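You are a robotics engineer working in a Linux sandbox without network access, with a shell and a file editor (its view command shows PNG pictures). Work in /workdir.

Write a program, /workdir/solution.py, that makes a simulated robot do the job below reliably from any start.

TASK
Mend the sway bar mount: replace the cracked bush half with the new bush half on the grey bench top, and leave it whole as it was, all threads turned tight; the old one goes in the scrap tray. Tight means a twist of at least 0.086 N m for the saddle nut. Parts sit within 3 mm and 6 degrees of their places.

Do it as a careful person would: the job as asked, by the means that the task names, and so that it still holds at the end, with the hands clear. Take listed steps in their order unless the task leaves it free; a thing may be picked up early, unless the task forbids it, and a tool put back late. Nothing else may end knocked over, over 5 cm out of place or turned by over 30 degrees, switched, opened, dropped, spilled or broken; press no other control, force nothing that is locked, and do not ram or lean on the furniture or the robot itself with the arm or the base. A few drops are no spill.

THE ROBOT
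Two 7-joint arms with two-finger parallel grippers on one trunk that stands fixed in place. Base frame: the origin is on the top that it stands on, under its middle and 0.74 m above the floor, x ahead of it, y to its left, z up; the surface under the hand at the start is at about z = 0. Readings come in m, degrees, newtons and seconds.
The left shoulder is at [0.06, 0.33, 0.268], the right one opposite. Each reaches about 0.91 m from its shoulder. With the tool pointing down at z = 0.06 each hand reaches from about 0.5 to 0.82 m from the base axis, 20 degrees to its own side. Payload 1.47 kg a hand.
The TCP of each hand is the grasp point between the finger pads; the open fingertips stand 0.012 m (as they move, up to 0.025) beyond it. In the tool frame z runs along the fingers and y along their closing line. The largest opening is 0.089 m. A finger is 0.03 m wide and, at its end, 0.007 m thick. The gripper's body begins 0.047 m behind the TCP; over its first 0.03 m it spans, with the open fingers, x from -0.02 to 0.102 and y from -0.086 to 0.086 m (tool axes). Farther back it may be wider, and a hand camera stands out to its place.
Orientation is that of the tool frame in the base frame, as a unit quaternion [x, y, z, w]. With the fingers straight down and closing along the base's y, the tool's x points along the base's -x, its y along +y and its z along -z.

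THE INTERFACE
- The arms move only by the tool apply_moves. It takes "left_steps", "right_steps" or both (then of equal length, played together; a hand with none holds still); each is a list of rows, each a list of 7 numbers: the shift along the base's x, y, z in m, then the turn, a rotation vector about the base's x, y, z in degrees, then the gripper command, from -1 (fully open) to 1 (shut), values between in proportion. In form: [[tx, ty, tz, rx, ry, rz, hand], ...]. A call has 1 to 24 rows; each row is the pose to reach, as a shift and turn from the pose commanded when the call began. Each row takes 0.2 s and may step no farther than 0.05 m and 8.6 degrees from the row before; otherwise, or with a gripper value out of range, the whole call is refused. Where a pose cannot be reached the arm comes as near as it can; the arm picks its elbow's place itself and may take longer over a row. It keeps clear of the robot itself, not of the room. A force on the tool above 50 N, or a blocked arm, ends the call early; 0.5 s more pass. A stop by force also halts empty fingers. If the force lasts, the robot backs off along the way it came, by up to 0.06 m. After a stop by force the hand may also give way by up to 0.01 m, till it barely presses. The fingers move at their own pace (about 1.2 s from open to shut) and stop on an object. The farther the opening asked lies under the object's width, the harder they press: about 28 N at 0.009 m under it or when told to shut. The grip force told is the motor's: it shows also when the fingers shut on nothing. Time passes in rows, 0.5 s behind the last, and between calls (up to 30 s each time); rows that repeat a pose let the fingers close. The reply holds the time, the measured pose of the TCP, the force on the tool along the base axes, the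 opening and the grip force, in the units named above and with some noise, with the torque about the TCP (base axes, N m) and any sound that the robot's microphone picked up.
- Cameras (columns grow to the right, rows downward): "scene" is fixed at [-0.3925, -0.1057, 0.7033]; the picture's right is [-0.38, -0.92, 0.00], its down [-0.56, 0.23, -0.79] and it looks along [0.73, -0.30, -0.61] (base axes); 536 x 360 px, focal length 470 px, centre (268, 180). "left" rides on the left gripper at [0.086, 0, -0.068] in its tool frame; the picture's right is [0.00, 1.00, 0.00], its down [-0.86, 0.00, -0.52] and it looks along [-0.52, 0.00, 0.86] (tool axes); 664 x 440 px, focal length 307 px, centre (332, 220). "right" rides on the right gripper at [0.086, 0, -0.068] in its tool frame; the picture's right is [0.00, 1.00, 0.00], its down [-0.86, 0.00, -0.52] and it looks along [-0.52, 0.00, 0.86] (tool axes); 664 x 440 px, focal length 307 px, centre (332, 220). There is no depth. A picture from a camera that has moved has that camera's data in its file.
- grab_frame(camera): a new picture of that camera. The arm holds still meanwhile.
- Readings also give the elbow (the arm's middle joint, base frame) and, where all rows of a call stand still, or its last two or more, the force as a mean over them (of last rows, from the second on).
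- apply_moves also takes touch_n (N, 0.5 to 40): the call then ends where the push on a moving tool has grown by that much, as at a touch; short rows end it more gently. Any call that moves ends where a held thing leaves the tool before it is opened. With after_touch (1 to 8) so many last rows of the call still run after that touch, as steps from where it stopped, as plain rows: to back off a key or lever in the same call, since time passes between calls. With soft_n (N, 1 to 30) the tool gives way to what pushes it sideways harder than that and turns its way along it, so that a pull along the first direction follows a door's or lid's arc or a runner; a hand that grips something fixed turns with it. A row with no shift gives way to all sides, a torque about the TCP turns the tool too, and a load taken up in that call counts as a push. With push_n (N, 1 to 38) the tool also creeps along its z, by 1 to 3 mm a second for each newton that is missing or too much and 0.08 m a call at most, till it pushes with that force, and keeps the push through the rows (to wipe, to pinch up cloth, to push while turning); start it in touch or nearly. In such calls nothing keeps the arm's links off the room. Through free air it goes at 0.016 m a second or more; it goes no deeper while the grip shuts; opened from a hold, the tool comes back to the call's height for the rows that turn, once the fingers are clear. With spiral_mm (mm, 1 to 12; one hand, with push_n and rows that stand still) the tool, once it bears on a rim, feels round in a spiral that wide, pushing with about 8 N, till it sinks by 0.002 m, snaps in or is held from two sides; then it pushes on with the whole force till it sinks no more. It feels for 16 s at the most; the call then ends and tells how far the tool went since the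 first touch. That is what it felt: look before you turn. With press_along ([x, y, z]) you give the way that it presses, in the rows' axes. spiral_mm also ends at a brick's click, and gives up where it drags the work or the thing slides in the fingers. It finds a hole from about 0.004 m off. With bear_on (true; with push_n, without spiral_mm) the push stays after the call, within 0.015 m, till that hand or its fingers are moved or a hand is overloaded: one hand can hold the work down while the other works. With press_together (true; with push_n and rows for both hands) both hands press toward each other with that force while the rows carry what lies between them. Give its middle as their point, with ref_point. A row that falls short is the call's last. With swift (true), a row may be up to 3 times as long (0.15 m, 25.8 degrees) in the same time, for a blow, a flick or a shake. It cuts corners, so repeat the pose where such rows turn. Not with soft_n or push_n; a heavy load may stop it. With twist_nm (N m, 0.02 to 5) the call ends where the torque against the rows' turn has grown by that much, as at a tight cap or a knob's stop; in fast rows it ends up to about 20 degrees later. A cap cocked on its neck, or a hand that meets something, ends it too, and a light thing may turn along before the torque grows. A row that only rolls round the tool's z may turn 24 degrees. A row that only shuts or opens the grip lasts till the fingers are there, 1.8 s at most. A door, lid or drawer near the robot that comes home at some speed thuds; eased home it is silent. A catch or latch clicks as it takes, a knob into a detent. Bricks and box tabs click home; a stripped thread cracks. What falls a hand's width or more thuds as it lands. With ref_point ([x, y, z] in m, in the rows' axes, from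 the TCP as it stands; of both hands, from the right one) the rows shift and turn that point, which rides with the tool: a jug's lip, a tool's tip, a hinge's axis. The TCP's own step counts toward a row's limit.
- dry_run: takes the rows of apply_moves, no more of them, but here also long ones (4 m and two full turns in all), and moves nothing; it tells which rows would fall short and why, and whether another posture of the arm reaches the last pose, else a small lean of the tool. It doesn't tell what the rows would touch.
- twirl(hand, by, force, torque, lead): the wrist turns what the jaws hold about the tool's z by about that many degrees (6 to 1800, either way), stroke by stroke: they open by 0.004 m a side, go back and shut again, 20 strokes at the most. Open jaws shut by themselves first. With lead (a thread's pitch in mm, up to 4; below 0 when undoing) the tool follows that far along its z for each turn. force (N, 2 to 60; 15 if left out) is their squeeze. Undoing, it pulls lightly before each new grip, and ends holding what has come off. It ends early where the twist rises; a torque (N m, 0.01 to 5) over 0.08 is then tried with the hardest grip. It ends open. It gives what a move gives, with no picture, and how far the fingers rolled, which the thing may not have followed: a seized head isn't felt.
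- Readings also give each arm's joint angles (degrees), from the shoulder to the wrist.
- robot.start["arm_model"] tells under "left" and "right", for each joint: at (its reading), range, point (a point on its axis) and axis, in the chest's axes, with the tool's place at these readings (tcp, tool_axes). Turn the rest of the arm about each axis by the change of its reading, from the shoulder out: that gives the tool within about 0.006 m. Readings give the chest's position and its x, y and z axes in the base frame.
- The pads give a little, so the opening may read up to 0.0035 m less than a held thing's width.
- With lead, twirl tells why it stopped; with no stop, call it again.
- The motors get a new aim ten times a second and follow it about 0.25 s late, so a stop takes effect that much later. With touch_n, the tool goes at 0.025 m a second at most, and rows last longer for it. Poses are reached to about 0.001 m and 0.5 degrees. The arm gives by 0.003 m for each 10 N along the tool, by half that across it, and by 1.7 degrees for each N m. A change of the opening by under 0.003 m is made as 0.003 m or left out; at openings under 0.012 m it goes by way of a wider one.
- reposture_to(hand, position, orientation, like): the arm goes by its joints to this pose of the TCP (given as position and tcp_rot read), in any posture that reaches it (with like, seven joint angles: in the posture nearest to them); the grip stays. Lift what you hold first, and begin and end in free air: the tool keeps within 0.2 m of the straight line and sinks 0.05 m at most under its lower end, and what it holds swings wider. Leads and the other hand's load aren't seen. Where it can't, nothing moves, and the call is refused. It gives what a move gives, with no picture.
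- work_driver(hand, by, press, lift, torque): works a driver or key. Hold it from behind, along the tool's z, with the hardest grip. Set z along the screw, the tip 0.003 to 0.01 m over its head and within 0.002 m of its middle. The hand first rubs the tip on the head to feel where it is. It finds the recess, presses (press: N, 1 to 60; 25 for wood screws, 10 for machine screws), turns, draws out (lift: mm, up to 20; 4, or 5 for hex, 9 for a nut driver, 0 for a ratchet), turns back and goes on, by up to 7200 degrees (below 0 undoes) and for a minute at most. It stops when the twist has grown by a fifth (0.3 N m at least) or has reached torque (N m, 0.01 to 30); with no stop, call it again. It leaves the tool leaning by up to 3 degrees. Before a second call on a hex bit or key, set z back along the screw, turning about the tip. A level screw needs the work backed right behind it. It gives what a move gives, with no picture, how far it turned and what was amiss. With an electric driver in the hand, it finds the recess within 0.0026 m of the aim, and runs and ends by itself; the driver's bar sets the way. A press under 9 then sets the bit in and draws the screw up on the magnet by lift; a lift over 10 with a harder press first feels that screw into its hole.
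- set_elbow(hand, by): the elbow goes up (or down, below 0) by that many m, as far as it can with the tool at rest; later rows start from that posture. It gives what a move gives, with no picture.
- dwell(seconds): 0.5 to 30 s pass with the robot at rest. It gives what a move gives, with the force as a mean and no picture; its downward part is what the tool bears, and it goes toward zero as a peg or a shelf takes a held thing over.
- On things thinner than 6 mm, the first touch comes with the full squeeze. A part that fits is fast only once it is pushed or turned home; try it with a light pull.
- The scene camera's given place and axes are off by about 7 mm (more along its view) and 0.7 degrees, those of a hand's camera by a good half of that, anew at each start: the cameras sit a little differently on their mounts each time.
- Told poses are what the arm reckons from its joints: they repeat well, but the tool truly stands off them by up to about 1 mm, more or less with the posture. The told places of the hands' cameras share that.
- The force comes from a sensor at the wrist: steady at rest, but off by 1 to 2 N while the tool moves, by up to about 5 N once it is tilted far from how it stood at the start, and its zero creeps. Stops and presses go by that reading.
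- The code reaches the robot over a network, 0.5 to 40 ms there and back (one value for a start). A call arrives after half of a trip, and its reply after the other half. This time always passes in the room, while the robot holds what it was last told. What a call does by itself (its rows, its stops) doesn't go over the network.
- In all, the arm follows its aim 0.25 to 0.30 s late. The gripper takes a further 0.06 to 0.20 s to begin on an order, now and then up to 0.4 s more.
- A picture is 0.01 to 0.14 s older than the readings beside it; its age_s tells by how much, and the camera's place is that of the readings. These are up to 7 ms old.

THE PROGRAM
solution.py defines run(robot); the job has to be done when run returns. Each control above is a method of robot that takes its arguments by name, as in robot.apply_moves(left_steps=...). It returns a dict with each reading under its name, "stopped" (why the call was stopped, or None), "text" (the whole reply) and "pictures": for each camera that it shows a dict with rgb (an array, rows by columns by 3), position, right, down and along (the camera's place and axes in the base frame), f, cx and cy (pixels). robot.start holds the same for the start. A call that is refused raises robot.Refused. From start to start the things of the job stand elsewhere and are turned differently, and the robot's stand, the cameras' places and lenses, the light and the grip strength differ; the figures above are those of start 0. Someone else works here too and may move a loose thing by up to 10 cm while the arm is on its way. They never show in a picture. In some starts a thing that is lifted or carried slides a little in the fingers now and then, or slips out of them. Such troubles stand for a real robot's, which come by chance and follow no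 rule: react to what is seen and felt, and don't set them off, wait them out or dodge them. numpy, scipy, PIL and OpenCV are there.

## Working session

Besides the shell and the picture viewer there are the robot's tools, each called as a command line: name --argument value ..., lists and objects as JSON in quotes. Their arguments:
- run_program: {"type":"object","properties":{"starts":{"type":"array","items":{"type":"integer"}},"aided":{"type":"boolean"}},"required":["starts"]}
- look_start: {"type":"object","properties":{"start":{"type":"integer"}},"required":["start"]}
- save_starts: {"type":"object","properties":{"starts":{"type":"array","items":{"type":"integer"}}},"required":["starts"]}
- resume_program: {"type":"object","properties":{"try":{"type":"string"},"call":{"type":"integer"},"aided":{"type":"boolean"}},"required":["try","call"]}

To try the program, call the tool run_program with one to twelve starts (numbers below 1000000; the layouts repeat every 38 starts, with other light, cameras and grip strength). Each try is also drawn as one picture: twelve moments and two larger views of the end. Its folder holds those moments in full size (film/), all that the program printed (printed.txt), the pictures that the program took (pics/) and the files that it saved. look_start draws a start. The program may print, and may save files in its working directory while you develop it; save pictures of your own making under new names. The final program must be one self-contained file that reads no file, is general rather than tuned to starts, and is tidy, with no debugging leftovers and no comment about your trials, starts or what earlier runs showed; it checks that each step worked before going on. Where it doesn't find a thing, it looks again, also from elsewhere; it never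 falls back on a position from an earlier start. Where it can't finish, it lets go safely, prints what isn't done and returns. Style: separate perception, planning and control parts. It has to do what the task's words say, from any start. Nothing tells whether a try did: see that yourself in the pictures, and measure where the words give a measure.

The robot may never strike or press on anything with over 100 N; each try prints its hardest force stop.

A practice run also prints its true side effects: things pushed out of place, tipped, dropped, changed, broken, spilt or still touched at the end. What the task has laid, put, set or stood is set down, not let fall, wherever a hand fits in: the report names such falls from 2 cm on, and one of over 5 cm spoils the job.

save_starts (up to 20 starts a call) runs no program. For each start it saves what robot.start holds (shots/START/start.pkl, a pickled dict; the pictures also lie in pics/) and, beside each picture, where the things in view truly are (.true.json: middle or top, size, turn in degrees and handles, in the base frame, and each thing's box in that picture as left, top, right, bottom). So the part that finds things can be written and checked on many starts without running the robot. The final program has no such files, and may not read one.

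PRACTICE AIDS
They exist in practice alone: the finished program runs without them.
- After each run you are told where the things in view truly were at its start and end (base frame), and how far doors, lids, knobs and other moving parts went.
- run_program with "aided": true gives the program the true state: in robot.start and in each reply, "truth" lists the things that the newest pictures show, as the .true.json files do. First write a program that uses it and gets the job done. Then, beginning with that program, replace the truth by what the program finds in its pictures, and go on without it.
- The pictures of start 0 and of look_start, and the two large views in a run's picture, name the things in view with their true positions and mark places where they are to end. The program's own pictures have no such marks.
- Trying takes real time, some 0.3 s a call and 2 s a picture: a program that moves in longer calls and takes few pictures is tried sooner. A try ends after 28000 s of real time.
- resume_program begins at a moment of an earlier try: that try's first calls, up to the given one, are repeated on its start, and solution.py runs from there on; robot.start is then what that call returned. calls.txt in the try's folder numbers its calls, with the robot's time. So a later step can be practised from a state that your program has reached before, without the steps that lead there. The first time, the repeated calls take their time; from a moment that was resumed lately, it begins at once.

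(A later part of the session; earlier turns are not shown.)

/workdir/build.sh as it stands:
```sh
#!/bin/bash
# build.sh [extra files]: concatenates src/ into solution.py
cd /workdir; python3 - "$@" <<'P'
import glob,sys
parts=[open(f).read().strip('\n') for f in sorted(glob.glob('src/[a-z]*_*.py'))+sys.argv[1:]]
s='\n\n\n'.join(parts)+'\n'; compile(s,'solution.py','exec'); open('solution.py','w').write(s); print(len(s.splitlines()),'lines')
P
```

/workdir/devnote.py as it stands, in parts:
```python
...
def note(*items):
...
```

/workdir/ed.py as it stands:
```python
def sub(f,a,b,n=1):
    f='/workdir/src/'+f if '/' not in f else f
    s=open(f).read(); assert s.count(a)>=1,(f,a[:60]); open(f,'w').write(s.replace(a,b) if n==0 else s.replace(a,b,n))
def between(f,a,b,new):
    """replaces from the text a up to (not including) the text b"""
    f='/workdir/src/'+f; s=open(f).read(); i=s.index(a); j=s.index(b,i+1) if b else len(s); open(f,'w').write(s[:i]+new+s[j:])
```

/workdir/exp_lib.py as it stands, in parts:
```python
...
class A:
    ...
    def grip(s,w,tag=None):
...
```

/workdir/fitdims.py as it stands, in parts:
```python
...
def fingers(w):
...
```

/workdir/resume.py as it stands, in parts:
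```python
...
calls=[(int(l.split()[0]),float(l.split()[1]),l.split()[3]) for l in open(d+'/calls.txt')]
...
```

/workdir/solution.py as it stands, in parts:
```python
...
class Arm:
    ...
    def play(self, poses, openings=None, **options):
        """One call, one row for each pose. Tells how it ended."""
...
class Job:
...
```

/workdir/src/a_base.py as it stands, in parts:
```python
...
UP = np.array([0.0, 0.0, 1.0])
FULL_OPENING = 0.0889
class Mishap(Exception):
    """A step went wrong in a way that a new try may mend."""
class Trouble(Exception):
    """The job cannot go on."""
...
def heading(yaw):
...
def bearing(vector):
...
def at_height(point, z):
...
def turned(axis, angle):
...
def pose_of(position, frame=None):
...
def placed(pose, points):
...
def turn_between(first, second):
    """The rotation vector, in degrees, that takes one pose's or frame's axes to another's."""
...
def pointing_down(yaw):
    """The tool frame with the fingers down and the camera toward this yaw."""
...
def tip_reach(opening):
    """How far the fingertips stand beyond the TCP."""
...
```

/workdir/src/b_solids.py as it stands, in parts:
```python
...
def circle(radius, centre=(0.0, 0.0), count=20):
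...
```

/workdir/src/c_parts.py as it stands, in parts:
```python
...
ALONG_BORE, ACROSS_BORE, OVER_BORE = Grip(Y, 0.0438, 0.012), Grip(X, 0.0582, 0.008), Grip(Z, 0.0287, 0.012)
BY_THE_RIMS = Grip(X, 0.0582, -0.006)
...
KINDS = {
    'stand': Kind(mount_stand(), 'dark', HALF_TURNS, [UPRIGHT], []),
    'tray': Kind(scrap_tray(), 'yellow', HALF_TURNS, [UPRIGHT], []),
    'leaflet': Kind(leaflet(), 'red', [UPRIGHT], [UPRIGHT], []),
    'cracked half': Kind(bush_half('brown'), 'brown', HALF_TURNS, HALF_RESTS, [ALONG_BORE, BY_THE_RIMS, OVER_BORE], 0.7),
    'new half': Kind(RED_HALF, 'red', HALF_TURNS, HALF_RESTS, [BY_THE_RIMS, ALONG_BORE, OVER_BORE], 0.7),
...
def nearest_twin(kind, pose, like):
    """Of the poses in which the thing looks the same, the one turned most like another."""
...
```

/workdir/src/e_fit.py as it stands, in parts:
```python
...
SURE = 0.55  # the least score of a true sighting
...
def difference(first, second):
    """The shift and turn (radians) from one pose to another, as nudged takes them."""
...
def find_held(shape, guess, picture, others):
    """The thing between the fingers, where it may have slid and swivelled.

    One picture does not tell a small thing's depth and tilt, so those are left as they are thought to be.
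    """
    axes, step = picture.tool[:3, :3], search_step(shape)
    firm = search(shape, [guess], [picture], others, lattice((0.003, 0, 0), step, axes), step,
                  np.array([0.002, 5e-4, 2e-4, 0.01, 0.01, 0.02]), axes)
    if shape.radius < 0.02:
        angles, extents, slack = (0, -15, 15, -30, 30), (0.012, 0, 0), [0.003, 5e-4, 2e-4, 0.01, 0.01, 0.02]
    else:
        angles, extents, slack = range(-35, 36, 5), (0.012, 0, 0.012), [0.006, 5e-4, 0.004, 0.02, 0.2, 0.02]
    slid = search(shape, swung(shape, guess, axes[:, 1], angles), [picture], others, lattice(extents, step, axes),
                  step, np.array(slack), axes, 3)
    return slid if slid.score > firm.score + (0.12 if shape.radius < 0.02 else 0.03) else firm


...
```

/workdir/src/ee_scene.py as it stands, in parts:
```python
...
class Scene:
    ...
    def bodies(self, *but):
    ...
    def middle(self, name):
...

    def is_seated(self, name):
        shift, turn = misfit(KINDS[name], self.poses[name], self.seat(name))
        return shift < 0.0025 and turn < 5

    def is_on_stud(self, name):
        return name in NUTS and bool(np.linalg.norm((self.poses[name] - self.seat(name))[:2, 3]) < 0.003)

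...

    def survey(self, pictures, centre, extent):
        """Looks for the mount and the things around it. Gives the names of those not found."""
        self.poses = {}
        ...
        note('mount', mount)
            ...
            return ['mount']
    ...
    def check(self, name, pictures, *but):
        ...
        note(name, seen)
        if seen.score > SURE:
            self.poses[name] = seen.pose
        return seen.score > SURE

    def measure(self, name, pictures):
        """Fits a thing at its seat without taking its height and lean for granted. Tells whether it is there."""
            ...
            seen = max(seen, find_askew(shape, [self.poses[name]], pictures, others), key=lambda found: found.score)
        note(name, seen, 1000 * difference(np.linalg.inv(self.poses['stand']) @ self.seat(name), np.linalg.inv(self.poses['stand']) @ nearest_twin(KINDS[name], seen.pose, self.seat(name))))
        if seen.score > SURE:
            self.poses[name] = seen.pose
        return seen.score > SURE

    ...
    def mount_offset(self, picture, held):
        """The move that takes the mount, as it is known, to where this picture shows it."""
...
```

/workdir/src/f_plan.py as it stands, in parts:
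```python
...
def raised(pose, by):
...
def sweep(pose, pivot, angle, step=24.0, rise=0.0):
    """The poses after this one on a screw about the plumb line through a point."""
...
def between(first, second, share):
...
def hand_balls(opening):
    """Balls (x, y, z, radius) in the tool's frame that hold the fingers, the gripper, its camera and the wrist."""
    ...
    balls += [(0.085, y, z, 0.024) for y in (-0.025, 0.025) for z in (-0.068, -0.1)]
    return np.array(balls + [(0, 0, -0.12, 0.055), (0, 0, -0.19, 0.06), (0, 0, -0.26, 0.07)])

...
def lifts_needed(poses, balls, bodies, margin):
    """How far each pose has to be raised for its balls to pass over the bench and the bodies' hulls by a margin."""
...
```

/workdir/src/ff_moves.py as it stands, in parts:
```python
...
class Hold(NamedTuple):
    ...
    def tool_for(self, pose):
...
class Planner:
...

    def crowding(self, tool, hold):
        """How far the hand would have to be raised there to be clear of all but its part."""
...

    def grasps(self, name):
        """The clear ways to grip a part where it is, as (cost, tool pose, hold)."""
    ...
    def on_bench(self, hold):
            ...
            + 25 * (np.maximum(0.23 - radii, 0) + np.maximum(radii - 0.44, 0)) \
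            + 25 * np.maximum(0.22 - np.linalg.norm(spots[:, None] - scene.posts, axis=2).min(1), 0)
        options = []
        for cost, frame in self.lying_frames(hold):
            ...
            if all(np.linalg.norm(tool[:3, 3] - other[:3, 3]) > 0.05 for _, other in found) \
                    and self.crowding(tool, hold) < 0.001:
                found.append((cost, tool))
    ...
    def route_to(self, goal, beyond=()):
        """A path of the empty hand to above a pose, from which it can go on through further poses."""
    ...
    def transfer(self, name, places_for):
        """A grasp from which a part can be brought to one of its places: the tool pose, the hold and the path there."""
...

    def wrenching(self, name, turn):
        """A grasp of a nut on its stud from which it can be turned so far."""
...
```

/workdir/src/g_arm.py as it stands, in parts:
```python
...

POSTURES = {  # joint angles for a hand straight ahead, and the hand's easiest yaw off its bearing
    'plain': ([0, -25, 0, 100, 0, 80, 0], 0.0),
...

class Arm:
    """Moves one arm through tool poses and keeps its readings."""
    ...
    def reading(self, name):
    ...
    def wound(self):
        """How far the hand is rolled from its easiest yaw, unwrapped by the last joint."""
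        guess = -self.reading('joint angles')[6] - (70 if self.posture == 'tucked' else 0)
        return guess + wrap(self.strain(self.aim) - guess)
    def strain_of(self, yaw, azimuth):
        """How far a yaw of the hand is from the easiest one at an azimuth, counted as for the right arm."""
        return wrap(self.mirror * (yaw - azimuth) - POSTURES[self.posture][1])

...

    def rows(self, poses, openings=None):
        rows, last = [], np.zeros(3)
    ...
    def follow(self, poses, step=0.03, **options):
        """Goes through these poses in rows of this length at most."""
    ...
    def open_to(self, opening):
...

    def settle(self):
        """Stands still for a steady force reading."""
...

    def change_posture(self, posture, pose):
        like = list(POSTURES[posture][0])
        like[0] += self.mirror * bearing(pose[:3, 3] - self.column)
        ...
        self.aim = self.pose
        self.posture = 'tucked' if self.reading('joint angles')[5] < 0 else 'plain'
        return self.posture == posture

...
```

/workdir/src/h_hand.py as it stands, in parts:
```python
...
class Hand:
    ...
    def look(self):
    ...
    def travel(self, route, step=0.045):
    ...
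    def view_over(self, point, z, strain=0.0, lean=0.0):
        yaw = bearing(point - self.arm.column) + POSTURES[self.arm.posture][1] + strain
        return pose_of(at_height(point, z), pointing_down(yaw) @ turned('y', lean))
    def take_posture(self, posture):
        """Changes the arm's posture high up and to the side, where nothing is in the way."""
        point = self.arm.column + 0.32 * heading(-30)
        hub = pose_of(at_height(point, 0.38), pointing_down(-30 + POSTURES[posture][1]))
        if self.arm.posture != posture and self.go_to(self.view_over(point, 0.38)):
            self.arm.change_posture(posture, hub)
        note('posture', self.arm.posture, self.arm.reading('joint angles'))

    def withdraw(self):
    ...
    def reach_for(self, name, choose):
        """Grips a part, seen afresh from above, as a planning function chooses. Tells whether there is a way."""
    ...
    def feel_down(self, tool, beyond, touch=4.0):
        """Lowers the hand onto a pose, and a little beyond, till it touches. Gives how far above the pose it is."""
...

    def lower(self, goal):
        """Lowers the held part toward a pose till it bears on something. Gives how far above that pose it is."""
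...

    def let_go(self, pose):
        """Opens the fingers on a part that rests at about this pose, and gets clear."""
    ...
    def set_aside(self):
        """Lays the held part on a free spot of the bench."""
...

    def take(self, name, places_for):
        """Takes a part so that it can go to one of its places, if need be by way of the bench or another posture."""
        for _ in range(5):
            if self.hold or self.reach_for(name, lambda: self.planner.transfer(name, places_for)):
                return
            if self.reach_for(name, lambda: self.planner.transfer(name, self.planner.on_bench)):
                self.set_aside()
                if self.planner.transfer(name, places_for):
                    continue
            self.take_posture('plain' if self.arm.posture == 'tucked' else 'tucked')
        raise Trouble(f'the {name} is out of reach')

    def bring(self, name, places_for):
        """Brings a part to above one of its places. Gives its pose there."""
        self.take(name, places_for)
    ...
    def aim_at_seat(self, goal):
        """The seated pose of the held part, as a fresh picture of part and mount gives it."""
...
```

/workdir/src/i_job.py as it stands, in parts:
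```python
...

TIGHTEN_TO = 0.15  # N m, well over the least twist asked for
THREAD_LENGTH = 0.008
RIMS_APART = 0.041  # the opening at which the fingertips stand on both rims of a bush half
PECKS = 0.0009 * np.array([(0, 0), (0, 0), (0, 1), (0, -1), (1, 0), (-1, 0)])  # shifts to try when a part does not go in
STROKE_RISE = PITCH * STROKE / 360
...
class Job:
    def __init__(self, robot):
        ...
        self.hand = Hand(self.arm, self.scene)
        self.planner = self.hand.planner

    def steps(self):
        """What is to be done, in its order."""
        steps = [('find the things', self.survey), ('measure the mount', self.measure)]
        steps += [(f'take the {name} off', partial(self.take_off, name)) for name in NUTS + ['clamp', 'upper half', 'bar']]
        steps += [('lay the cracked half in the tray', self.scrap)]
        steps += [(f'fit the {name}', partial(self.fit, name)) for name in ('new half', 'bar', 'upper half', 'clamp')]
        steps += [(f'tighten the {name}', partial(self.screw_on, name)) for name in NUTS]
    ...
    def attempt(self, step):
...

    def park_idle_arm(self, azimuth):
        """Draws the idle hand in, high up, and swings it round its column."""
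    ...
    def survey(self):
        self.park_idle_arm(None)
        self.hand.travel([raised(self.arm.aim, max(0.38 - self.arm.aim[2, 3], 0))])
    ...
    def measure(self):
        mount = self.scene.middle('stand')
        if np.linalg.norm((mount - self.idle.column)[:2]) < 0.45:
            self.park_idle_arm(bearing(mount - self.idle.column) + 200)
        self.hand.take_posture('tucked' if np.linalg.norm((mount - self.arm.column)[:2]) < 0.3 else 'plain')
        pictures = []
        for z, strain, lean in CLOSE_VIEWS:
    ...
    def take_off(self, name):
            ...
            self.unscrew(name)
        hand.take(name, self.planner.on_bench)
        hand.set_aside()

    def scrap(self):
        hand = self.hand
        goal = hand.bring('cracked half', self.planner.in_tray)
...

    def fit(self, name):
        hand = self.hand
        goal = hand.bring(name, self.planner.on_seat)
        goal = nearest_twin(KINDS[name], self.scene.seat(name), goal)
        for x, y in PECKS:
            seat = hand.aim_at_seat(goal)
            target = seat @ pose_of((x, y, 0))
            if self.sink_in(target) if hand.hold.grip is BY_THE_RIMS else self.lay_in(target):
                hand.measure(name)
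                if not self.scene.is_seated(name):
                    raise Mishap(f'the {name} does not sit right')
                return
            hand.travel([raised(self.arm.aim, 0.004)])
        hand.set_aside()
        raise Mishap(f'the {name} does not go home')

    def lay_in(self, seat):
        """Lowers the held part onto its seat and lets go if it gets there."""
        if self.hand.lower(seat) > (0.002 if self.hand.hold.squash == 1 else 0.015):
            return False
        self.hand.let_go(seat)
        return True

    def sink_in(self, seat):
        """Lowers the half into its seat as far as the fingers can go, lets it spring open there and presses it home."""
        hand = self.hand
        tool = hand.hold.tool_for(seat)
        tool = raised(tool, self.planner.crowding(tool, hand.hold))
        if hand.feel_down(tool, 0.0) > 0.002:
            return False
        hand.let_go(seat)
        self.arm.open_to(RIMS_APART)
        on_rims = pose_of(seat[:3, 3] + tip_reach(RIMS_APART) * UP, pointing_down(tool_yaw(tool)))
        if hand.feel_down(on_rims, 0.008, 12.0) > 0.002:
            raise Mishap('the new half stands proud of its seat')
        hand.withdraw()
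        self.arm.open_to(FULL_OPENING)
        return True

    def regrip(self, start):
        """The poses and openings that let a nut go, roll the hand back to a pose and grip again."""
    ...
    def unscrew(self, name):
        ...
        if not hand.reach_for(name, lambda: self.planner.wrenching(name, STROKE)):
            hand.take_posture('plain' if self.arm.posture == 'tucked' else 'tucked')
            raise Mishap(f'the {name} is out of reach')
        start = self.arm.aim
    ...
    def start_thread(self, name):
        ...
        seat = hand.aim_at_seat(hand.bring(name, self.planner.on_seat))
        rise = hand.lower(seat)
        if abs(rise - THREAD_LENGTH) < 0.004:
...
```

```bash
cd /workdir && grep -v '^pic' runs/020_start15/log.txt | cut -c1-220 | sed -n '18,110p'; echo; grep -v '^pic' runs/025_start0/log.txt | cut -c1-200 | head -90
```

```text
mount at [0.2122, -0.2547, 0.002] -45.416 [7.1, -2.6, 3.2, 4.8, -1.6, 10.8]
STEP take the first nut off 46.6 2
first nut [ 0.1656 -0.2076  0.055 ] y-45.2 t0.1 e0.81 c0.81 n127 s0.81
grip first nut 0.0168 [0.17, 0.15, -0.13] -64.4007 [-0.1243, 0.3005, -0.5438]
pull 0.9 -8.71
pull -0.8 -0.69
no: [0.1357, -0.1176, 0.0284] 40 right hand would fall short: row 10 (row 10: joint 1 at its end (1 is at the shoulder); short by 0.008 m and 0.0 degrees; another posture of the arm reaches the last pose)
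no: [0.1357, -0.1176, 0.0284] 40 right hand would fall short: row 7 (row 7: joint 1 at its end (1 is at the shoulder); short by 0.008 m and 0.0 degrees; another posture of the arm reaches the last pose)
held first nut [ 0.2556 -0.4469  0.0097] y-39.5 t0.4 e0.76 c0.76 n71 s0.76 [-1.4, -0.2, 0.0, -0.3, 0.4, -2.5]
down touch [0.2, -0.1, 1.0] [0.2, 0.4, -0.2]
first nut [ 0.2561 -0.4483  0.    ] y-39.9 t0.0 e0.77 c0.77 n127 s0.77
STEP take the second nut off 148.8 3
second nut [ 0.2585 -0.3019  0.0561] y-45.9 t0.1 e0.78 c0.78 n125 s0.78
grip second nut 0.0173 [0.45, -0.23, -0.57] -83.9507 [-0.7, -0.2, -0.3]
pull -0.4 -10.8
pull -0.7 -10.11
pull -0.8 -10.2
pull -0.7 -0.82
held second nut [ 0.2874 -0.4964  0.009 ] y0.0 t0.1 e0.75 c0.75 n75 s0.75 [-0.2, -0.2, -0.0, -0.9, 1.1, 0.6]
down touch [-0.2, 0.4, 2.2] [0.2, 0.2, 0.0]
second nut [ 0.2873 -0.496   0.    ] y1.5 t0.0 e0.76 c0.76 n132 s0.76
STEP take the clamp off 248.2 4
clamp [ 0.212  -0.2545  0.0511] y-45.4 t0.1 e0.88 c0.99 n259 s0.92
grip clamp 0.0691 [0.36, 0.43, -0.08] 78.1833 [-0.6, -0.5, 0.1]
held clamp [ 0.5112 -0.3295  0.0221] y-120.1 t0.4 e0.84 c0.96 n280 s0.88 [0.2, -0.1, -0.2, 2.0, 10.9, 4.1]
!! blocked stopped in row 13 (right hand): the arm was blocked (forearm on something outside); the commanded pose is now the measured one []
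MISHAP a move ended as blocked
held clamp [ 0.5249 -0.314   0.0583] y-139.5 t0.4 e0.83 c0.96 n279 s0.87 [-0.1, -0.0, 0.0, -2.0, 1.1, -1.9]
down touch [0.7, -0.2, 6.1] [0.2, 0.3, -2.6]
clamp [ 5.267e-01 -3.141e-01  1.000e-04] y-140.9 t0.0 e0.83 c0.96 n305 s0.87
STEP take the upper half off 292.0 5
no: [0.1221, -0.1046, 0.0276] 15 right hand would fall short: row 22, 23 (row 22: joint 1 at its end (1 is at the shoulder); short by 0.022 m and 7.0 degrees; another posture of the arm reaches the last pose)
no: [0.1221, -0.1046, 0.0276] 15 right hand would fall short: row 20, 21, 22 (row 20: joint 1 at its end (1 is at the shoulder); short by 0.005 m and 0.0 degrees; another posture of the arm reaches the last pose)
upper half [ 0.2119 -0.2548  0.0506] y134.6 t179.9 e0.84 c0.99 n150 s0.89
grip upper half 0.0579 [0.7, -0.0, 0.1] 78.248 [-1.0, -0.2, 0.8]
no: [0.1212, -0.1052, 0.0285] 15 right hand would fall short: row 10, 11 (row 10: joint 1 at its end (1 is at the shoulder); short by 0.021 m and 7.0 degrees; another posture of the arm reaches the last pose)
no: [0.1212, -0.1052, 0.0285] 15 right hand would fall short: row 7, 8, 9 (row 7: joint 1 at its end (1 is at the shoulder); short by 0.006 m and 0.0 degrees; another posture of the arm reaches the last pose)
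held upper half [ 0.5106 -0.4195  0.0146] y20.3 t179.6 e0.86 c0.98 n142 s0.90 [-0.3, -0.2, 0.1, 5.0, -3.8, 4.9]
down touch [-0.9, 0.8, 1.6] [0.2, 0.6, 0.1]
upper half [ 5.109e-01 -4.186e-01  2.000e-04] y20.3 t180.0 e0.86 c1.00 n177 s0.91
STEP take the bar off 320.8 6
no: [-0.0578, -0.1346, 0.062] -1 right hand would fall short: row 20, 21 (row 20: joint 1, 5 at its end (1 is at the shoulder); short by 0.007 m and 0.0 degrees; another posture of the arm reaches the last pose)
no: [-0.0578, -0.1346, 0.062] -1 right hand would fall short: row 23, 24 (row 23: joint 1, 5 at its end (1 is at the shoulder); short by 0.007 m and 0.0 degrees; another posture of the arm reaches the last pose)
no: [0.0922, -0.1047, 0.062] -42 right hand would fall short: row 16 (row 16: joint 1 at its end (1 is at the shoulder); short by 0.005 m and 0.0 degrees; another posture of the arm reaches the last pose)
no: [0.0922, -0.1047, 0.062] -42 right hand would fall short: row 16 (row 16: joint 1 at its end (1 is at the shoulder); short by 0.005 m and 0.0 degrees; another posture of the arm reaches the last pose)
bar [ 0.212  -0.2543  0.05  ] y-45.4 t3.0 e0.86 c1.00 n175 s0.91
grip bar 0.0608 [0.6, 0.6, -0.3] -11.2438 [-0.0286, -0.4274, 0.1962]
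no: [-0.0578, -0.134, 0.0622] -1 right hand would fall short: row 14, 15 (row 14: joint 1, 5 at its end (1 is at the shoulder); short by 0.008 m and 0.0 degrees; another posture of the arm reaches the last pose)
no: [-0.0578, -0.134, 0.0622] -1 right hand would fall short: row 15, 16 (row 15: joint 1, 5 at its end (1 is at the shoulder); short by 0.008 m and 0.0 degrees; another posture of the arm reaches the last pose)
no: [0.0923, -0.1044, 0.0622] -42 right hand would fall short: row 8 (row 8: joint 1 at its end (1 is at the shoulder); short by 0.005 m and 0.0 degrees; another posture of the arm reaches the last pose)
no: [0.0923, -0.1044, 0.0622] -42 right hand would fall short: row 10 (row 10: joint 1 at its end (1 is at the shoulder); short by 0.005 m and 0.0 degrees; another posture of the arm reaches the last pose)
held bar [-0.0135 -0.165   0.0323] y59.9 t0.2 e0.83 c0.99 n178 s0.88 [-0.1, -0.5, -0.0, -2.4, -2.1, -0.3]
down touch [-0.6, -0.6, 2.1] [0.1, 0.2, -3.5]
bar [-0.0131 -0.1653  0.0229] y59.6 t1.7 e0.71 c0.98 n192 s0.80
STEP lay the cracked half in the tray 345.2 7
cracked half [ 0.2121 -0.2545  0.0506] y-45.4 t0.1 e0.79 c0.99 n144 s0.86
grip cracked half 0.044 [0.25, 0.16, -0.01] -11.8494 [0.0082, -0.1971, -0.2919]
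held cracked half [ 0.3755 -0.4291  0.0683] y-80.1 t0.2 e0.75 c0.99 n142 s0.83 [-0.4, -0.0, -0.1, 1.8, -2.5, 0.3]
tray [ 3.757e-01 -4.340e-01 -2.000e-04] y118.4 t0.0 e0.70 c0.91 n109 s0.77
down touch [0.3, 0.2, 1.7] [-0.3, 0.1, -0.1]
cracked half [ 0.3751 -0.4281  0.0328] y-80.5 t0.0 e0.75 c0.88 n175 s0.79
STEP fit the new half 372.5 8
new half [ 0.1917 -0.3956  0.0289] y57.2 t0.0 e0.86 c0.97 n185 s0.90
new half [ 0.1917 -0.3953  0.0292] y57.2 t0.0 e0.88 c0.97 n185 s0.91
grip new half 0.04 [0.2, 0.5, 2.5] 53.4772 [0.5, 0.1, 1.7]
held new half [ 0.2131 -0.2539  0.1077] y134.3 t0.8 e0.85 c0.97 n124 s0.89 [1.2, -0.1, -1.6, -4.6, 9.8, 8.1]
stand [ 0.2119 -0.255   0.002 ] y-45.4 t0.1 e0.65 c0.96 n381 s0.75
offset [-0.2, -0.2, 0.0, -0.6, 0.6, -0.5]
down done [0.0998, -0.5005, -0.5008] [0.2, 0.3, -0.8]
down touch [-0.0, -0.2, 1.2] [0.2, 0.0, 0.7]
new half [ 0.2071 -0.2592  0.0508] y134.8 t0.1 e0.78 c1.00 n162 s0.86
MISHAP the new half does not sit right
posture plain [-30.2, -29.4, 0.1, 119.4, 0.0, 90.1, -0.2]
posture tucked [75.6, -29.5, -72.2, 94.5, 151.9, -94.7, -86.9]
posture plain [-29.5, -29.5, -0.3, 119.4, -0.2, 90.1, 0.4]
posture tucked [75.4, -29.8, -71.9, 94.6, 151.9, -94.7, -86.5]
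posture plain [-30.0, -29.3, 0.0, 119.3, 0.0, 90.2, 0.1]

STEP find the things 401.3 0
STEP measure the mount 401.3 1
STEP take the first nut off 401.3 2
STEP take the second nut off 401.3 3
STEP take the clamp off 401.3 4
STEP take the upper half off 401.3 5
STEP take the bar off 401.3 6
STEP lay the cracked half in the tray 401.3 7
STEP fit the new half 401.3 8
STEP fit the bar 401.3 9
bar [ 0.3463 -0.5244  0.0228] y-100.3 t4.4 e0.80 c1.00 n194 s0.87
grip bar 0.0608 [0.1, 0.1, 0.6] -5.6895 [0.265, 0.2303, 0.4326]
held bar [ 0.2124 -0.2544  0.0925] y-44.1 t0.6 e0.77 c1.00 n181 s0.85 [-0.3, -0.3, 0.1, -5.4, 2.3, -11.2]
stand [ 0.2123 -0.2549  0.0003] y-44.8 t0.1 e0.80 c0.90 n288 s0.83
offset [-0.2, 0.1, 0.0, -0.7, -0.2, 0.7]
down touch [-0.1969, 0.4504, 0.1263] [0.1, 0.4, -3.5]
bar [ 0.2122 -0.2541  0.0464] y-44.7 t16.6 e0.80 c0.97 n462 s0.86 [-0.8, 0.5, -2.0, -4.4, -288.8, 2.5]
STEP fit the upper half 434.5 10
no: [0.309, -0.1686, 0.0265] 177 right hand would fall short: row 4, 5, 6, 7, 8 (row 4: joint 6, 7 at its end (1 is at the shoulder); short by 0.01 m and 9.0 degrees; another posture of the arm reache
upper half [ 3.031e-01 -1.656e-01 -1.000e-04] y59.9 t180.0 e0.82 c0.99 n142 s0.88
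grip upper half 0.0305 [0.3, 0.7, 2.2] 85.8602 [0.6, 0.5, 1.0]
held upper half [ 0.3042 -0.1657  0.0108] y-59.8 t179.7 e0.84 c0.90 n95 s0.86 [-0.0, 0.0, -0.1, 0.7, 1.9, -5.9]
down touch [0.3, 0.8, 0.1] [-0.2, 0.3, 1.1]
upper half [ 0.3038 -0.165  -0.    ] y-60.3 t180.0 e0.79 c1.00 n157 s0.86
no: [0.2125, -0.2549, 0.0768] -101 right hand would fall short: row 15 (row 15: the arm would meet the robot's body; short by 0.012 m and 0.0 degrees; no clear posture reaches the last pose from here;
no: [0.2125, -0.2549, 0.0768] -101 right hand would fall short: row 14 (row 14: the arm would meet the robot's body; short by 0.012 m and 0.0 degrees; no clear posture reaches the last pose from here;
upper half [ 3.038e-01 -1.655e-01 -2.000e-04] y-60.3 t180.0 e0.74 c1.00 n178 s0.83
grip upper half 0.0403 [-0.2, 0.3, 2.5] 55.7174 [0.2, -0.4, 1.7]
no: [0.2125, -0.2549, 0.0785] -101 right hand would fall short: row 11 (row 11: the arm would meet the robot's body; short by 0.011 m and 0.0 degrees; no clear posture reaches the last pose from here;
held upper half [ 0.2125 -0.2559  0.0798] y-44.6 t179.6 e0.84 c0.90 n124 s0.86 [0.1, -0.0, -0.1, 0.7, 3.6, -3.4]
stand [ 0.2125 -0.2548  0.0004] y-44.9 t0.1 e0.67 c0.96 n563 s0.77
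offset [0.0, 0.2, 0.1, 0.3, 0.4, -0.9]
down touch [0.1, -0.9, 12.0] [-0.3, 0.3, 1.5]
down touch [0.4, -0.2, -5.0] [0.2, -0.1, 1.4]
upper half [ 0.2132 -0.2549  0.0464] y-45.0 t178.9 e0.75 c0.98 n297 s0.82 [0.5, 0.6, -2.5, 2.7, 20.1, -1.7]
MISHAP the upper half does not sit right
no: [0.2136, -0.2553, 0.0741] -101 right hand would fall short: row 3 (row 3: the arm would meet the robot's body; short by 0.005 m and 3.0 degrees; no clear posture reaches the last pose from here; i
no: [0.2124, -0.255, 0.0766] -101 right hand would fall short: row 10 (row 10: the arm would meet the robot's body; short by 0.006 m and 4.0 degrees; no clear posture reaches the last pose from here; 
upper half [ 0.2133 -0.2548  0.0465] y-44.9 t178.9 e0.82 c0.91 n146 s0.85
grip upper half 0.058 [0.2, -0.1, 0.8] 79.1599 [-0.4844, 0.5397, -0.3225]
no: [0.2124, -0.255, 0.0762] -101 right hand would fall short: row 7 (row 7: the arm would meet the robot's body; short by 0.006 m and 4.0 degrees; no clear posture reaches the last pose from here; it
held upper half [ 0.2122 -0.2546  0.0765] y-44.4 t179.7 e0.86 c0.91 n141 s0.87 [0.0, -0.0, -0.1, 8.1, 4.6, -7.8]
stand [ 0.2124 -0.2553  0.0003] y-44.9 t0.1 e0.65 c0.95 n555 s0.75
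offset [-0.0, -0.3, 0.0, 0.5, 1.0, -0.9]
down touch [0.1, 0.5, -2.3] [-0.1, 0.0, 0.0]
upper half [ 0.2125 -0.2544  0.0463] y-45.2 t179.2 e0.74 c0.99 n287 s0.82 [-0.3, 0.4, -2.7, 2.6, 14.8, -4.9]
MISHAP the upper half does not sit right
no: [0.2124, -0.255, 0.0766] -101 right hand would fall short: row 8 (row 8: the arm would meet the robot's body; short by 0.006 m and 4.0 degrees; no clear posture reaches the last pose from here; it
upper half [ 0.2126 -0.2549  0.0463] y-45.0 t179.2 e0.80 c0.91 n146 s0.84
grip upper half 0.058 [0.0, 0.0, 0.7] 78.8863 [-0.7, -0.5, 0.0]
no: [0.213, -0.2544, 0.0766] -101 right hand would fall short: row 5 (row 5: the arm would meet the robot's body; short by 0.004 m and 4.0 degrees; no clear posture reaches the last pose from here; it
held upper half [ 0.2113 -0.255   0.0769] y-44.4 t179.8 e0.84 c0.91 n140 s0.86 [-0.2, -0.0, -0.1, 1.7, -1.8, -1.6]
stand [ 0.2123 -0.2551  0.0003] y-44.9 t0.1 e0.66 c0.95 n554 s0.76
offset [-0.1, -0.1, 0.1, 0.6, 1.4, -1.0]
down touch [-0.3, 0.1, -2.4] [0.6, 0.0, 0.7]
upper half [ 0.2125 -0.2549  0.0465] y-44.7 t179.7 e0.76 c0.98 n297 s0.83 [0.0, 0.0, -2.4, 3.7, 4.3, 3.1]
STEP fit the clamp 533.6 11
clamp [ 2.873e-01 -4.197e-01  3.000e-04] y159.8 t0.0 e0.85 c0.99 n310 s0.89
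grip clamp 0.0692 [-0.4, 0.0, 1.3] -28.7043 [-0.7, -0.1, -0.0]
held clamp [ 0.2121 -0.2552  0.088 ] y-45.1 t0.9 e0.84 c0.98 n279 s0.88 [0.1, 0.1, -0.3, -1.6, 9.3, -3.4]
stand [ 2.124e-01 -2.551e-01  2.000e-04] y-44.9 t0.1 e0.70 c0.95 n648 s0.78
offset [-0.1, -0.0, -0.0, -0.8, 0.4, -0.5]
down touch [-0.1, -0.8, 0.4] [0.0, -0.1, -2.2]
clamp [ 0.2126 -0.2548  0.0494] y-45.1 t0.2 e0.86 c0.99 n454 s0.90 [-0.0, 0.2, 0.1, 4.5, -1.1, -4.4]
STEP tighten the first nut 564.2 12
first nut [ 0.2265 -0.1484  0.    ] y36.5 t0.0 e0.81 c0.81 n125 s0.81
grip first nut 0.0168 [0.01, -0.09, 0.4] 79.0361 [-0.0982, 0.0479, -0.0534]
held first nut [ 0.1658 -0.2082  0.087 ] y74.7 t0.4 e0.77 c0.77 n71 s0.77 [-0.5, -0.0, 0.0, -0.0, -0.7, 0.3]
stand [ 2.129e-01 -2.550e-01  2.000e-04] y-44.8 t0.2 e0.73 c0.97 n575 s0.81
offset [0.4, 0.0, -0.0, -1.8, 1.3, 2.1]
down touch [-0.4, 0.4, 7.5] [-0.1, -0.1, 0.6]
down touch [-0.2, 0.5, 7.4] [-0.3, 0.2, 0.7]
pull 3.3 -5.81
stroke 7.5 0.02 [-5.3, 2.5, 0.3]
stroke 7.0 0.02 [-6.4, 2.1, 1.0]
stroke 6.5 0.03 [-6.6, 2.3, 0.8]
stroke 6.0 0.03 [-6.4, 1.9, 1.5]
stroke 5.5 0.02 [-6.0, 1.9, 1.0]
stroke 5.0 0.03 [-6.7, 2.2, 0.8]
stroke 4.5 0.01 [-7.1, 1.6, 1.3]
stroke 4.0 0.03 [-6.6, 2.4, 1.0]
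stroke 3.5 0.03 [-6.7, 2.5, 0.8]
stroke 3.0 0.02 [-6.7, 2.4, 1.1]
stroke 2.5 0.04 [-7.0, 2.5, 1.1]
stroke done 2.0 0.02 0.04 [-7.0, 3.2, 0.3]
stroke done 1.5 0.03 0.03 [-6.2, 3.3, 0.2]
stroke twist 1.0 0.03 -0.02 [-0.4, -0.2, 0.9]
twists [0.0, 0.0, 0.08, 0.06, 0.17, 0.19]
first nut [ 0.1655 -0.2082  0.0539] y-17.0 t0.1 e0.75 c0.75 n125 s0.75
STEP tighten the second nut 680.9 13
```

```bash
cd /workdir && cp -r src /tmp/src_before_ctx && cat > /tmp/e1.py <<'E'
import sys; sys.path.insert(0,'/workdir')
from ed import *
# --- scene: seating criteria
between('ee_scene.py','    def is_seated','    def is_on_stud','''    def off_seat(self, name):
        """The shift (m) and turn (degrees) of a part from its seat, in the mount's axes."""
        kind, seat, axes = KINDS[name], self.seat(name), self.poses['stand'][:3, :3]
        pose = nearest_twin(kind, self.poses[name], seat)
        return (placed(pose, kind.shape.middle) - placed(seat, kind.shape.middle)) @ axes, turn_between(seat, pose) @ axes

    def is_seated(self, name):
        """A part may lie a little low, since the new half gives under the bar's weight."""
        shift, turn = self.off_seat(name)
        lean = np.linalg.norm(turn * (1 - np.array(KINDS[name].spin)))
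        return bool(np.linalg.norm(shift[:2]) < 0.0018 and -0.0036 < shift[2] < 0.0018 and lean < 4)

    def sits_true(self, name):
        shift, turn = self.off_seat(name)
        return self.is_seated(name) and np.linalg.norm(shift[:2]) < 0.0011 and np.linalg.norm(turn) < 4.5

''')
sub('ee_scene.py',"""        note(name, seen, 1000 * difference(np.linalg.inv(self.poses['stand']) @ self.seat(name), np.linalg.inv(self.poses['stand']) @ nearest_twin(KINDS[name], seen.pose, self.seat(name))))
        if seen.score > SURE:
            self.poses[name] = seen.pose
""","""        if seen.score > SURE:
            self.poses[name] = seen.pose
        note('measured', name, seen, 1000 * self.off_seat(name)[0], self.off_seat(name)[1])
""")
sub('e_fit.py',"(0.12 if shape.radius < 0.02 else 0.03)","(0.12 if shape.radius < 0.02 else 0.06)")
# --- wrist ring
sub('f_plan.py',"""    return np.array(balls + [(0, 0, -0.12, 0.055), (0, 0, -0.19, 0.06), (0, 0, -0.26, 0.07)])""",
"""    balls += [(x, y, -0.26, 0.065) for x, y in circle(0.1, count=8)]
    return np.array(balls + [(0, 0, -0.12, 0.055), (0, 0, -0.19, 0.06)])""")
# --- planner
between('ff_moves.py','    def crowding','    def grasps','''    def crowding(self, tool, hold, play=0.0):
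        """How far the hand would have to be raised there, give or take some play, to be clear of all but its part."""
        pieces = [(piece, pose) for shape, pose in self.scene.bodies(hold.name) for piece in shape.pieces]
        balls = np.vstack([hand_balls(width) for width in (hold.gape, hold.grip.width, hold.grip.width * hold.squash)])
        tools = [pose_of(play * heading(yaw)) @ tool for yaw in range(0, 360, 90 if play else 360)]
        return lifts_needed(tools, balls, pieces, 0.0005).max()

''')
sub('ff_moves.py',"and self.crowding(tool, hold) < 0.001:","and self.crowding(tool, hold, 0.006) < 0.001:")
sub('ff_moves.py',"""axis=2).min(1), 0)
        options = []""","""axis=2).min(1), 0) \\
            + 0.1 * np.maximum(np.abs(self.arm.shoulder_turn(azimuths)) - 145, 0)
        options = []""")
# --- postures
between('g_arm.py','POSTURES = {','class Arm','''class Posture(NamedTuple):
    joints: list  # the joints' angles for a hand straight ahead
    yaw: float    # the hand's easiest yaw off its bearing
    roll: float   # the last joint's angle at that yaw


POSTURES = {
    'plain': Posture([0, -25, 0, 100, 0, 80, 0], 0, 0),
    'elbow right': Posture([93, -35, -68, 128, 145, -71, -116], -60, -70),
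    'elbow left': Posture([-93, -35, 68, 128, -145, -71, 116], 60, 70),
}


''')
sub('g_arm.py',"""        guess = -self.reading('joint angles')[6] - (70 if self.posture == 'tucked' else 0)""","""        guess = POSTURES[self.posture].roll - self.reading('joint angles')[6]""")
sub('g_arm.py',"POSTURES[self.posture][1])","POSTURES[self.posture].yaw)")
sub('g_arm.py',"""    def rows(self""","""    def shoulder_turn(self, azimuth):
        return POSTURES[self.posture].joints[0] + azimuth

    def postures_for(self, points):
        \"\"\"The postures, the likeliest first, for work at these points. Close in, the elbow has to be aside.\"\"\"
        offset = min((at_height(point - self.column, 0) for point in points), key=np.linalg.norm)
        aside = ['elbow right', 'elbow left'][::-1 if bearing(offset) > 65 else 1]
        return [aside[0], 'plain', aside[1]] if np.linalg.norm(offset) < 0.3 else ['plain'] + aside

    def rows(self""")
between('g_arm.py','    def settle','    def change_posture','')
sub('g_arm.py',"like = list(POSTURES[posture][0])","like = list(POSTURES[posture].joints)")
sub('g_arm.py',"""        self.posture = 'tucked' if self.reading('joint angles')[5] < 0 else 'plain'
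""","""        joints = self.reading('joint angles')
        self.posture = 'plain' if joints[5] > 0 else 'elbow right' if joints[2] < 0 else 'elbow left'
""")
sub('h_hand.py',"POSTURES[self.arm.posture][1]","POSTURES[self.arm.posture].yaw")
sub('h_hand.py',"POSTURES[posture][1]","POSTURES[posture].yaw")
sub('h_hand.py',"""            self.arm.change_posture(posture, hub)
        note(""","""            self.arm.change_posture(posture, hub)
            note(""")
between('h_hand.py','    def lower','    def let_go','''    def lower(self, goal, early=0.002):
        """Lowers the held part toward a pose till it bears on something. Gives how far above that pose it is.

        A touch that comes earlier than expected may be a false one, and is tried once more.
        """
        tool = self.hold.tool_for(goal)
        gap = self.feel_down(tool, 0.012)
        if gap > early:
            gap = self.feel_down(tool, 0.012, 6.0)
        if gap < -0.011:
            raise Mishap(f'the {self.hold.name} meets nothing')
        return gap

''')
between('h_hand.py','    def take(self','    def bring','''    def take(self, name, places_for):
        """Takes a part so that it can go to one of its places, if need be by way of the bench or another posture."""
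        for rank in (None, 0, 0, 0, 1, 0, 0, 2, 0, 0):
            if self.hold:
                return
            if rank is not None:
                self.take_posture(self.arm.postures_for([self.scene.middle(name), self.scene.middle('stand')])[rank])
            if self.reach_for(name, lambda: self.planner.transfer(name, places_for)):
                return
            if rank is not None and self.reach_for(name, lambda: self.planner.transfer(name, self.planner.on_bench)):
                self.set_aside()
        raise Trouble(f'the {name} is out of reach')

''')
# --- job
between('i_job.py','    def park_idle_arm','    def survey','''    def draw_in_idle_arm(self):
        idle, start = self.idle, self.idle.aim
        drawn = idle.column + 0.25 * heading(bearing(start[:3, 3] - idle.column))
        idle.follow([pose_of(at_height(point, 0.42), start[:3, :3]) for point in (start[:3, 3], drawn)], 0.045)

    def turn_away_idle_arm(self, point):
        """Swings the idle hand round its column and stretches it, so that its elbow does not lean back over a point."""
        idle, azimuth = self.idle, bearing(point - self.idle.column) + 195
        swing = [idle.aim] + sweep(idle.aim, idle.column, azimuth - bearing(idle.aim[:3, 3] - idle.column), 8.0)
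        idle.follow(swing + [pose_of(idle.column + 0.4 * heading(azimuth) + 0.52 * UP, swing[-1][:3, :3])], 0.03)
        note('idle', idle.reading('joint angles'), idle.reading('elbow'))

    def make_room(self):
        mount = self.scene.middle('stand')
        if np.linalg.norm((mount - self.idle.column)[:2]) < 0.45:
            self.turn_away_idle_arm(mount)

''')
sub('i_job.py',"self.park_idle_arm(None)","self.draw_in_idle_arm()")
sub('i_job.py',"""        if np.linalg.norm((mount - self.idle.column)[:2]) < 0.45:
            self.park_idle_arm(bearing(mount - self.idle.column) + 200)
        self.hand.take_posture('tucked' if np.linalg.norm((mount - self.arm.column)[:2]) < 0.3 else 'plain')
""","""        self.hand.take_posture(self.arm.postures_for([mount])[0])
""")
sub('i_job.py',"('measure the mount', self.measure)]","('make room', self.make_room), ('measure the mount', self.measure)]")
sub('i_job.py',"""        hand.take(name, self.planner.on_bench)
        hand.set_aside()
""","""        hand.take(name, self.planner.on_bench)
        if name == 'bar' and self.scene.sits_true(name):
            self.scene.seats[name] = self.scene.seats[name] @ pose_of((0, 0, 0), turned('y', self.scene.off_seat(name)[1][1]))
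        hand.set_aside()
""")
between('i_job.py','    def fit(self','    def regrip','''    def fit(self, name):
        """Seats a part and sees how it sits. One that is only a little off is seated anew a few times."""
        hand, scene = self.hand, self.scene
        under = STACK[:STACK.index(name)][-1:]
        if under and not scene.is_seated(under[0]):
            self.attempt(partial(self.fit, under[0]))
        self.fittings[name] += 1
        if self.put_in(name):
            hand.measure(name)
            if name == 'new half' and not scene.is_seated(name) and self.centre_new_half():
                hand.measure(name)
            if scene.sits_true(name) or scene.is_seated(name) and (name == 'new half' or self.fittings[name] > 2):
                return
            if scene.is_seated(name) or self.fittings[name] % 3:
                raise Mishap(f'the {name} does not sit right')
            hand.take(name, self.planner.on_bench)
        hand.set_aside()
        if under:
            hand.measure(under[0])
        raise Mishap(f'the {name} does not go home')

    def put_in(self, name):
        """Brings a part to its seat and lets go of it there. If it does not go in, it stays in the hand."""
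        hand, scene = self.hand, self.scene
        goal = nearest_twin(KINDS[name], scene.seat(name), hand.bring(name, self.planner.on_seat))
        if name == 'clamp':
            goal[:2, 3] += 0.7 * (scene.poses['upper half'] - scene.seat('upper half'))[:2, 3]
        for x, y in PECKS:
            seat = hand.aim_at_seat(goal) @ pose_of((x, y, 0))
            if self.sink_in(seat) if hand.hold.grip is BY_THE_RIMS else self.lay_in(seat):
                hand.let_go(seat)
                return True
            hand.travel([raised(self.arm.aim, 0.004)])
        return False

    def lay_in(self, seat):
        """Lowers the held part till it bears. A squeezed half rides high on the bar, and sinks as it springs open."""
        early = 0.002 if self.hand.hold.squash == 1 else 0.015
        return self.hand.lower(seat, early) <= early

    def sink_in(self, seat):
        """Lowers the half into its seat as far as the fingers can go; it sinks the rest as it springs open."""
        hand = self.hand
        tool = hand.hold.tool_for(seat)
        tool = raised(tool, self.planner.crowding(tool, hand.hold))
        return hand.feel_down(tool, 0.0) < 0.002

    def centre_new_half(self):
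        """Pushes a half whose flange has caught in the seat along its bore, between the two fingers."""
        hand, shift, turn = self.hand, *self.scene.off_seat('new half')
        plan = self.planner.straddling('new half')
        if np.abs(shift).max() > 0.011 or np.linalg.norm(turn) > 20 or not plan:
            return False
        tool, route = plan
        self.arm.asked = FULL_OPENING
        hand.travel(route)
        tool = self.scene.mount_offset(hand.look(), 'new half') @ tool
        if hand.feel_down(tool, 0.0) < 0.002:
            self.arm.open_to(ALONG_BORE.width + 0.0005)
            note('pinch', self.arm.opening, self.arm.force, 1000 * difference(tool, self.arm.pose)[:3])
            self.arm.open_to(FULL_OPENING)
        hand.withdraw()
        return True

''')
sub('i_job.py',"RIMS_APART = 0.041  # the opening at which the fingertips stand on both rims of a bush half\n","STACK = ['new half', 'bar', 'upper half', 'clamp']\n")
sub('i_job.py',"for name in ('new half', 'bar', 'upper half', 'clamp')]","for name in STACK]")
sub('i_job.py',"TIGHTEN_TO = 0.15","TIGHTEN_TO = 0.17")
sub('i_job.py',"""        self.planner = self.hand.planner
""","""        self.planner = self.hand.planner
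        self.fittings = dict.fromkeys(STACK, 0)
""")
sub('i_job.py',"""            hand.take_posture('plain' if self.arm.posture == 'tucked' else 'tucked')
""","""            postures = self.arm.postures_for([self.scene.middle(name)])
            hand.take_posture(postures[postures.index(self.arm.posture) - 2])
""")
sub('i_job.py',"rise = hand.lower(seat)","rise = hand.lower(seat, THREAD_LENGTH + 0.002)")
sub('ff_moves.py',"""    def wrenching""","""    def straddling(self, name):
        \"\"\"A tool pose with a finger at each end of a half's seat, and the path there.\"\"\"
        seat = self.scene.seat(name)
        point = placed(seat, KINDS[name].shape.middle) + (tip_reach(ALONG_BORE.width) - ALONG_BORE.depth) * UP
        for tool in sorted([pose_of(point, pointing_down(bearing(way * seat[:, 0]))) for way in (-1, 1)], key=self.effort):
            route = self.route_to(tool, [tool])
            if route:
                return tool, route
        return None

    def wrenching""")
E
python3 /tmp/e1.py && grep -n "tucked" src/*.py resume.py; cat runs/020_start0/calls.txt | sed -n '160,200p'
```

```text
160 346.3 s apply_moves
161 346.4 s dry_run
162 348.4 s apply_moves
163 351.9 s apply_moves
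164 352.0 s grab_frame
165 353.3 s apply_moves
166 357.9 s apply_moves
167 359.1 s apply_moves
168 360.5 s apply_moves
169 360.5 s grab_frame
170 360.8 s dry_run
171 360.8 s dry_run
172 365.4 s apply_moves
173 365.5 s grab_frame
174 365.7 s dry_run
175 365.8 s dry_run
176 366.8 s apply_moves
177 366.8 s grab_frame
178 368.6 s apply_moves
179 371.0 s apply_moves
180 372.6 s apply_moves
181 372.7 s dry_run
182 373.7 s apply_moves
183 378.3 s apply_moves
184 381.7 s apply_moves
185 381.7 s grab_frame
186 383.1 s apply_moves
187 387.6 s apply_moves
188 388.6 s apply_moves
189 390.2 s apply_moves
190 391.2 s apply_moves
191 392.8 s apply_moves
192 393.8 s apply_moves
193 398.4 s apply_moves
194 399.8 s apply_moves
195 401.3 s apply_moves
196 401.4 s grab_frame
197 401.7 s dry_run
198 401.9 s dry_run
199 406.4 s apply_moves
200 407.6 s apply_moves
```

```bash
cd /workdir && cp runs/020_start0/state8.pkl /tmp/s8.pkl && python3 - <<'E'
import pickle
st=pickle.load(open('/tmp/s8.pkl','rb')); st['posture']='elbow right'; st['poses']['stand'][2,3]=0
import os; os.makedirs('runs/x20',exist_ok=True); pickle.dump(st,open('runs/x20/state9.pkl','wb')); os.system('cp runs/020_start0/calls.txt runs/x20/')
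E
python3 resume.py x20 9 10 && cat >> solution.py <<'E'

PECKS = np.array([(0, .003)] + [(0, 0)] * 3)
_sink = Job.sink_in
def _s(self, seat):
    arm = self.arm
    for k in range(8):
        arm.play([arm.aim]); note('noop', 1000 * difference(arm.aim, arm.pose))
    goal = arm.aim
    for k in range(8):
        e = difference(goal, arm.pose); a = arm.aim.copy(); a[:3, 3] -= e[:3]
        arm.play([a]); note('corr', 1000 * difference(goal, arm.pose), 1000 * difference(goal, a)[:3])
    for k in range(4):
        arm.play([goal] * 4); note('noop4', 1000 * difference(goal, arm.pose))
    return _sink(self, seat)
Job.sink_in = _s
E
```

```text
2007 lines
x20 call 168
```

resume_program --try "020_start0" --call 168

```text
start 0: the program ran to its end; ended at 455 s after 73 calls; force stops 2, the hardest at 74 N; side effects: bm lower is still touched; picture: runs/028_start0/film.png
truly, at the start (base frame, m): bush half middle [0.204, -0.476, 0.014], turned 85.0 degrees; bar stub middle [0.212, -0.255, 0.048], turned -45.0 degrees; bush half middle [0.212, -0.255, 0.063], turned -45.0 degrees; saddle clamp middle [0.212, -0.255, 0.066], turned -45.0 degrees; saddle nut middle [0.165, -0.208, 0.061], turned -45.0 degrees; saddle nut middle [0.259, -0.301, 0.061], turned -45.0 degrees; cracked bush half middle [0.212, -0.255, 0.034], turned -45.0 degrees; tray top [0.422, -0.352, 0.004], turned 152.0 degrees; leaflet middle [0.404, -0.029, 0.133], turned -42.0 degrees; scrap tray middle [0.422, -0.352, 0.015], turned 152.0 degrees
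truly, at the end (base frame, m): 
MISHAP the new half does not sit right
MISHAP a move ended as blocked
Stopped: a move ended as blocked. Not done: fit the new half; fit the bar; fit the upper half; fit the clamp; tighten the first nut; tighten the second nut; check the mount.
```

```bash
cd /workdir && grep -v '^STEP' runs/028_start0/log.txt | cut -c1-250; ls runs/028_start0/pics
```

```text
pic t=365.3 real=65
new half [ 0.2038 -0.4768  0.0285] y84.9 t0.0 e0.87 c1.00 n186 s0.91
pic t=366.7 real=66
new half [ 0.2043 -0.477   0.0284] y85.0 t0.0 e0.86 c1.00 n185 s0.91
grip new half 0.0403 [-0.3, -0.1, 2.5] -79.518 [0.4, -0.4, 1.4]
pic t=381.7 real=81
held new half [ 0.2123 -0.2548  0.1028] y-44.9 t0.2 e0.82 c0.89 n123 s0.84 [-0.3, 0.0, -0.1, 3.1, 2.8, -3.6]
stand [ 0.2123 -0.2551  0.    ] y-44.9 t0.1 e0.65 c0.99 n390 s0.76
offset [-0.1814, -0.046, 0.0255, 0.2695, -0.3877, 0.0533]
noop [0.1, 0.4, -0.4, -4.4, -2.3, -5.9]
noop [0.1, 0.4, -0.4, -4.4, -2.3, -5.9]
noop [0.1, 0.4, -0.4, -4.4, -2.3, -5.9]
noop [0.1, 0.4, -0.4, -4.4, -2.3, -5.9]
noop [0.1, 0.4, -0.4, -4.4, -2.3, -5.9]
noop [0.1, 0.4, -0.4, -4.4, -2.3, -5.9]
noop [0.1, 0.4, -0.4, -4.4, -2.3, -5.9]
noop [0.1, 0.4, -0.4, -4.4, -2.3, -5.9]
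corr [0.0, 0.2, 0.4, -4.4, -2.3, -5.9] [-0.121, -0.4286, 0.3612]
corr [0.0, 0.2, 0.4, -4.4, -2.3, -5.9] [-0.1, -0.7, -0.1]
corr [0.3, -1.0, 0.2, -4.4, -2.3, -5.9] [-0.2, -0.9, -0.5]
corr [0.0, 0.4, 0.2, -4.4, -2.3, -5.9] [-0.5, 0.1, -0.8]
corr [-0.2, 0.2, -1.2, -4.4, -2.3, -5.9] [-0.5, -0.3, -1.0]
corr [-0.3, 0.0, 0.7, -4.4, -2.3, -5.9] [-0.3259, -0.5716, 0.1673]
corr [0.5, -0.3, -0.5, -4.4, -2.3, -5.9] [-0.0, -0.6, -0.6]
corr [-0.4, 0.0, 0.4, -5.2, -0.5, -5.9] [-0.5679, -0.3288, -0.1103]
noop4 [0.9, 0.4, 0.0, -4.4, -2.3, -5.9]
noop4 [0.9, 0.4, 0.0, -4.4, -2.3, -5.9]
noop4 [0.9, 0.4, 0.1, -4.4, -2.3, -5.9]
noop4 [0.9, 0.4, 0.0, -4.4, -2.3, -5.9]
down done [0.597, 0.5328, 0.4544] [0.1, 0.2, -0.4]
pic t=410.9 real=110
pic t=413.7 real=112
measured new half [ 0.2161 -0.2511  0.0487] y-44.9 t1.0 e0.80 c1.00 n326 s0.86 [-0.1, 5.6, 0.1] [1.1, -0.2, -0.1]
pic t=415.1 real=114
stand [ 0.2119 -0.2549  0.    ] y-45.0 t0.0 e0.73 c0.96 n270 s0.81
down done [0.8, 0.3, 0.2] [0.0, 0.0, 0.3]
pinch 0.0456 [1.8, 2.0, 1.1] [3.4, 3.0, 1.0]
pic t=426.5 real=122
pic t=429.4 real=125
measured new half [ 0.2163 -0.2513  0.0495] y-44.8 t1.0 e0.80 c0.99 n328 s0.87 [0.3, 5.5, 0.8] [0.8, -0.5, 0.1]
MISHAP the new half does not sit right
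pic t=446.2 real=148
new half [ 0.216  -0.2513  0.0495] y-44.8 t1.0 e0.81 c0.99 n143 s0.87
grip new half 0.044 [-1.8, 1.6, 1.0] -11.5564 [-0.0042, -0.0658, 0.1113]
!! blocked stopped in row 3 (right hand): the force on the tool passed its limit at 71 N (the readings are from after the stop); the commanded pose is now the measured one []
MISHAP a move ended as blocked
!! blocked stopped in row 4 (right hand): the force on the tool passed its limit at 74 N (the readings are from after the stop); the commanded pose is now the measured one []
207_right.json
207_right.png
211_right.json
211_right.png
219_right.json
219_right.png
249_right.json
249_right.png
252_right.json
252_right.png
255_right.json
255_right.png
263_right.json
263_right.png
267_right.json
267_right.png
273_right.json
273_right.png
```

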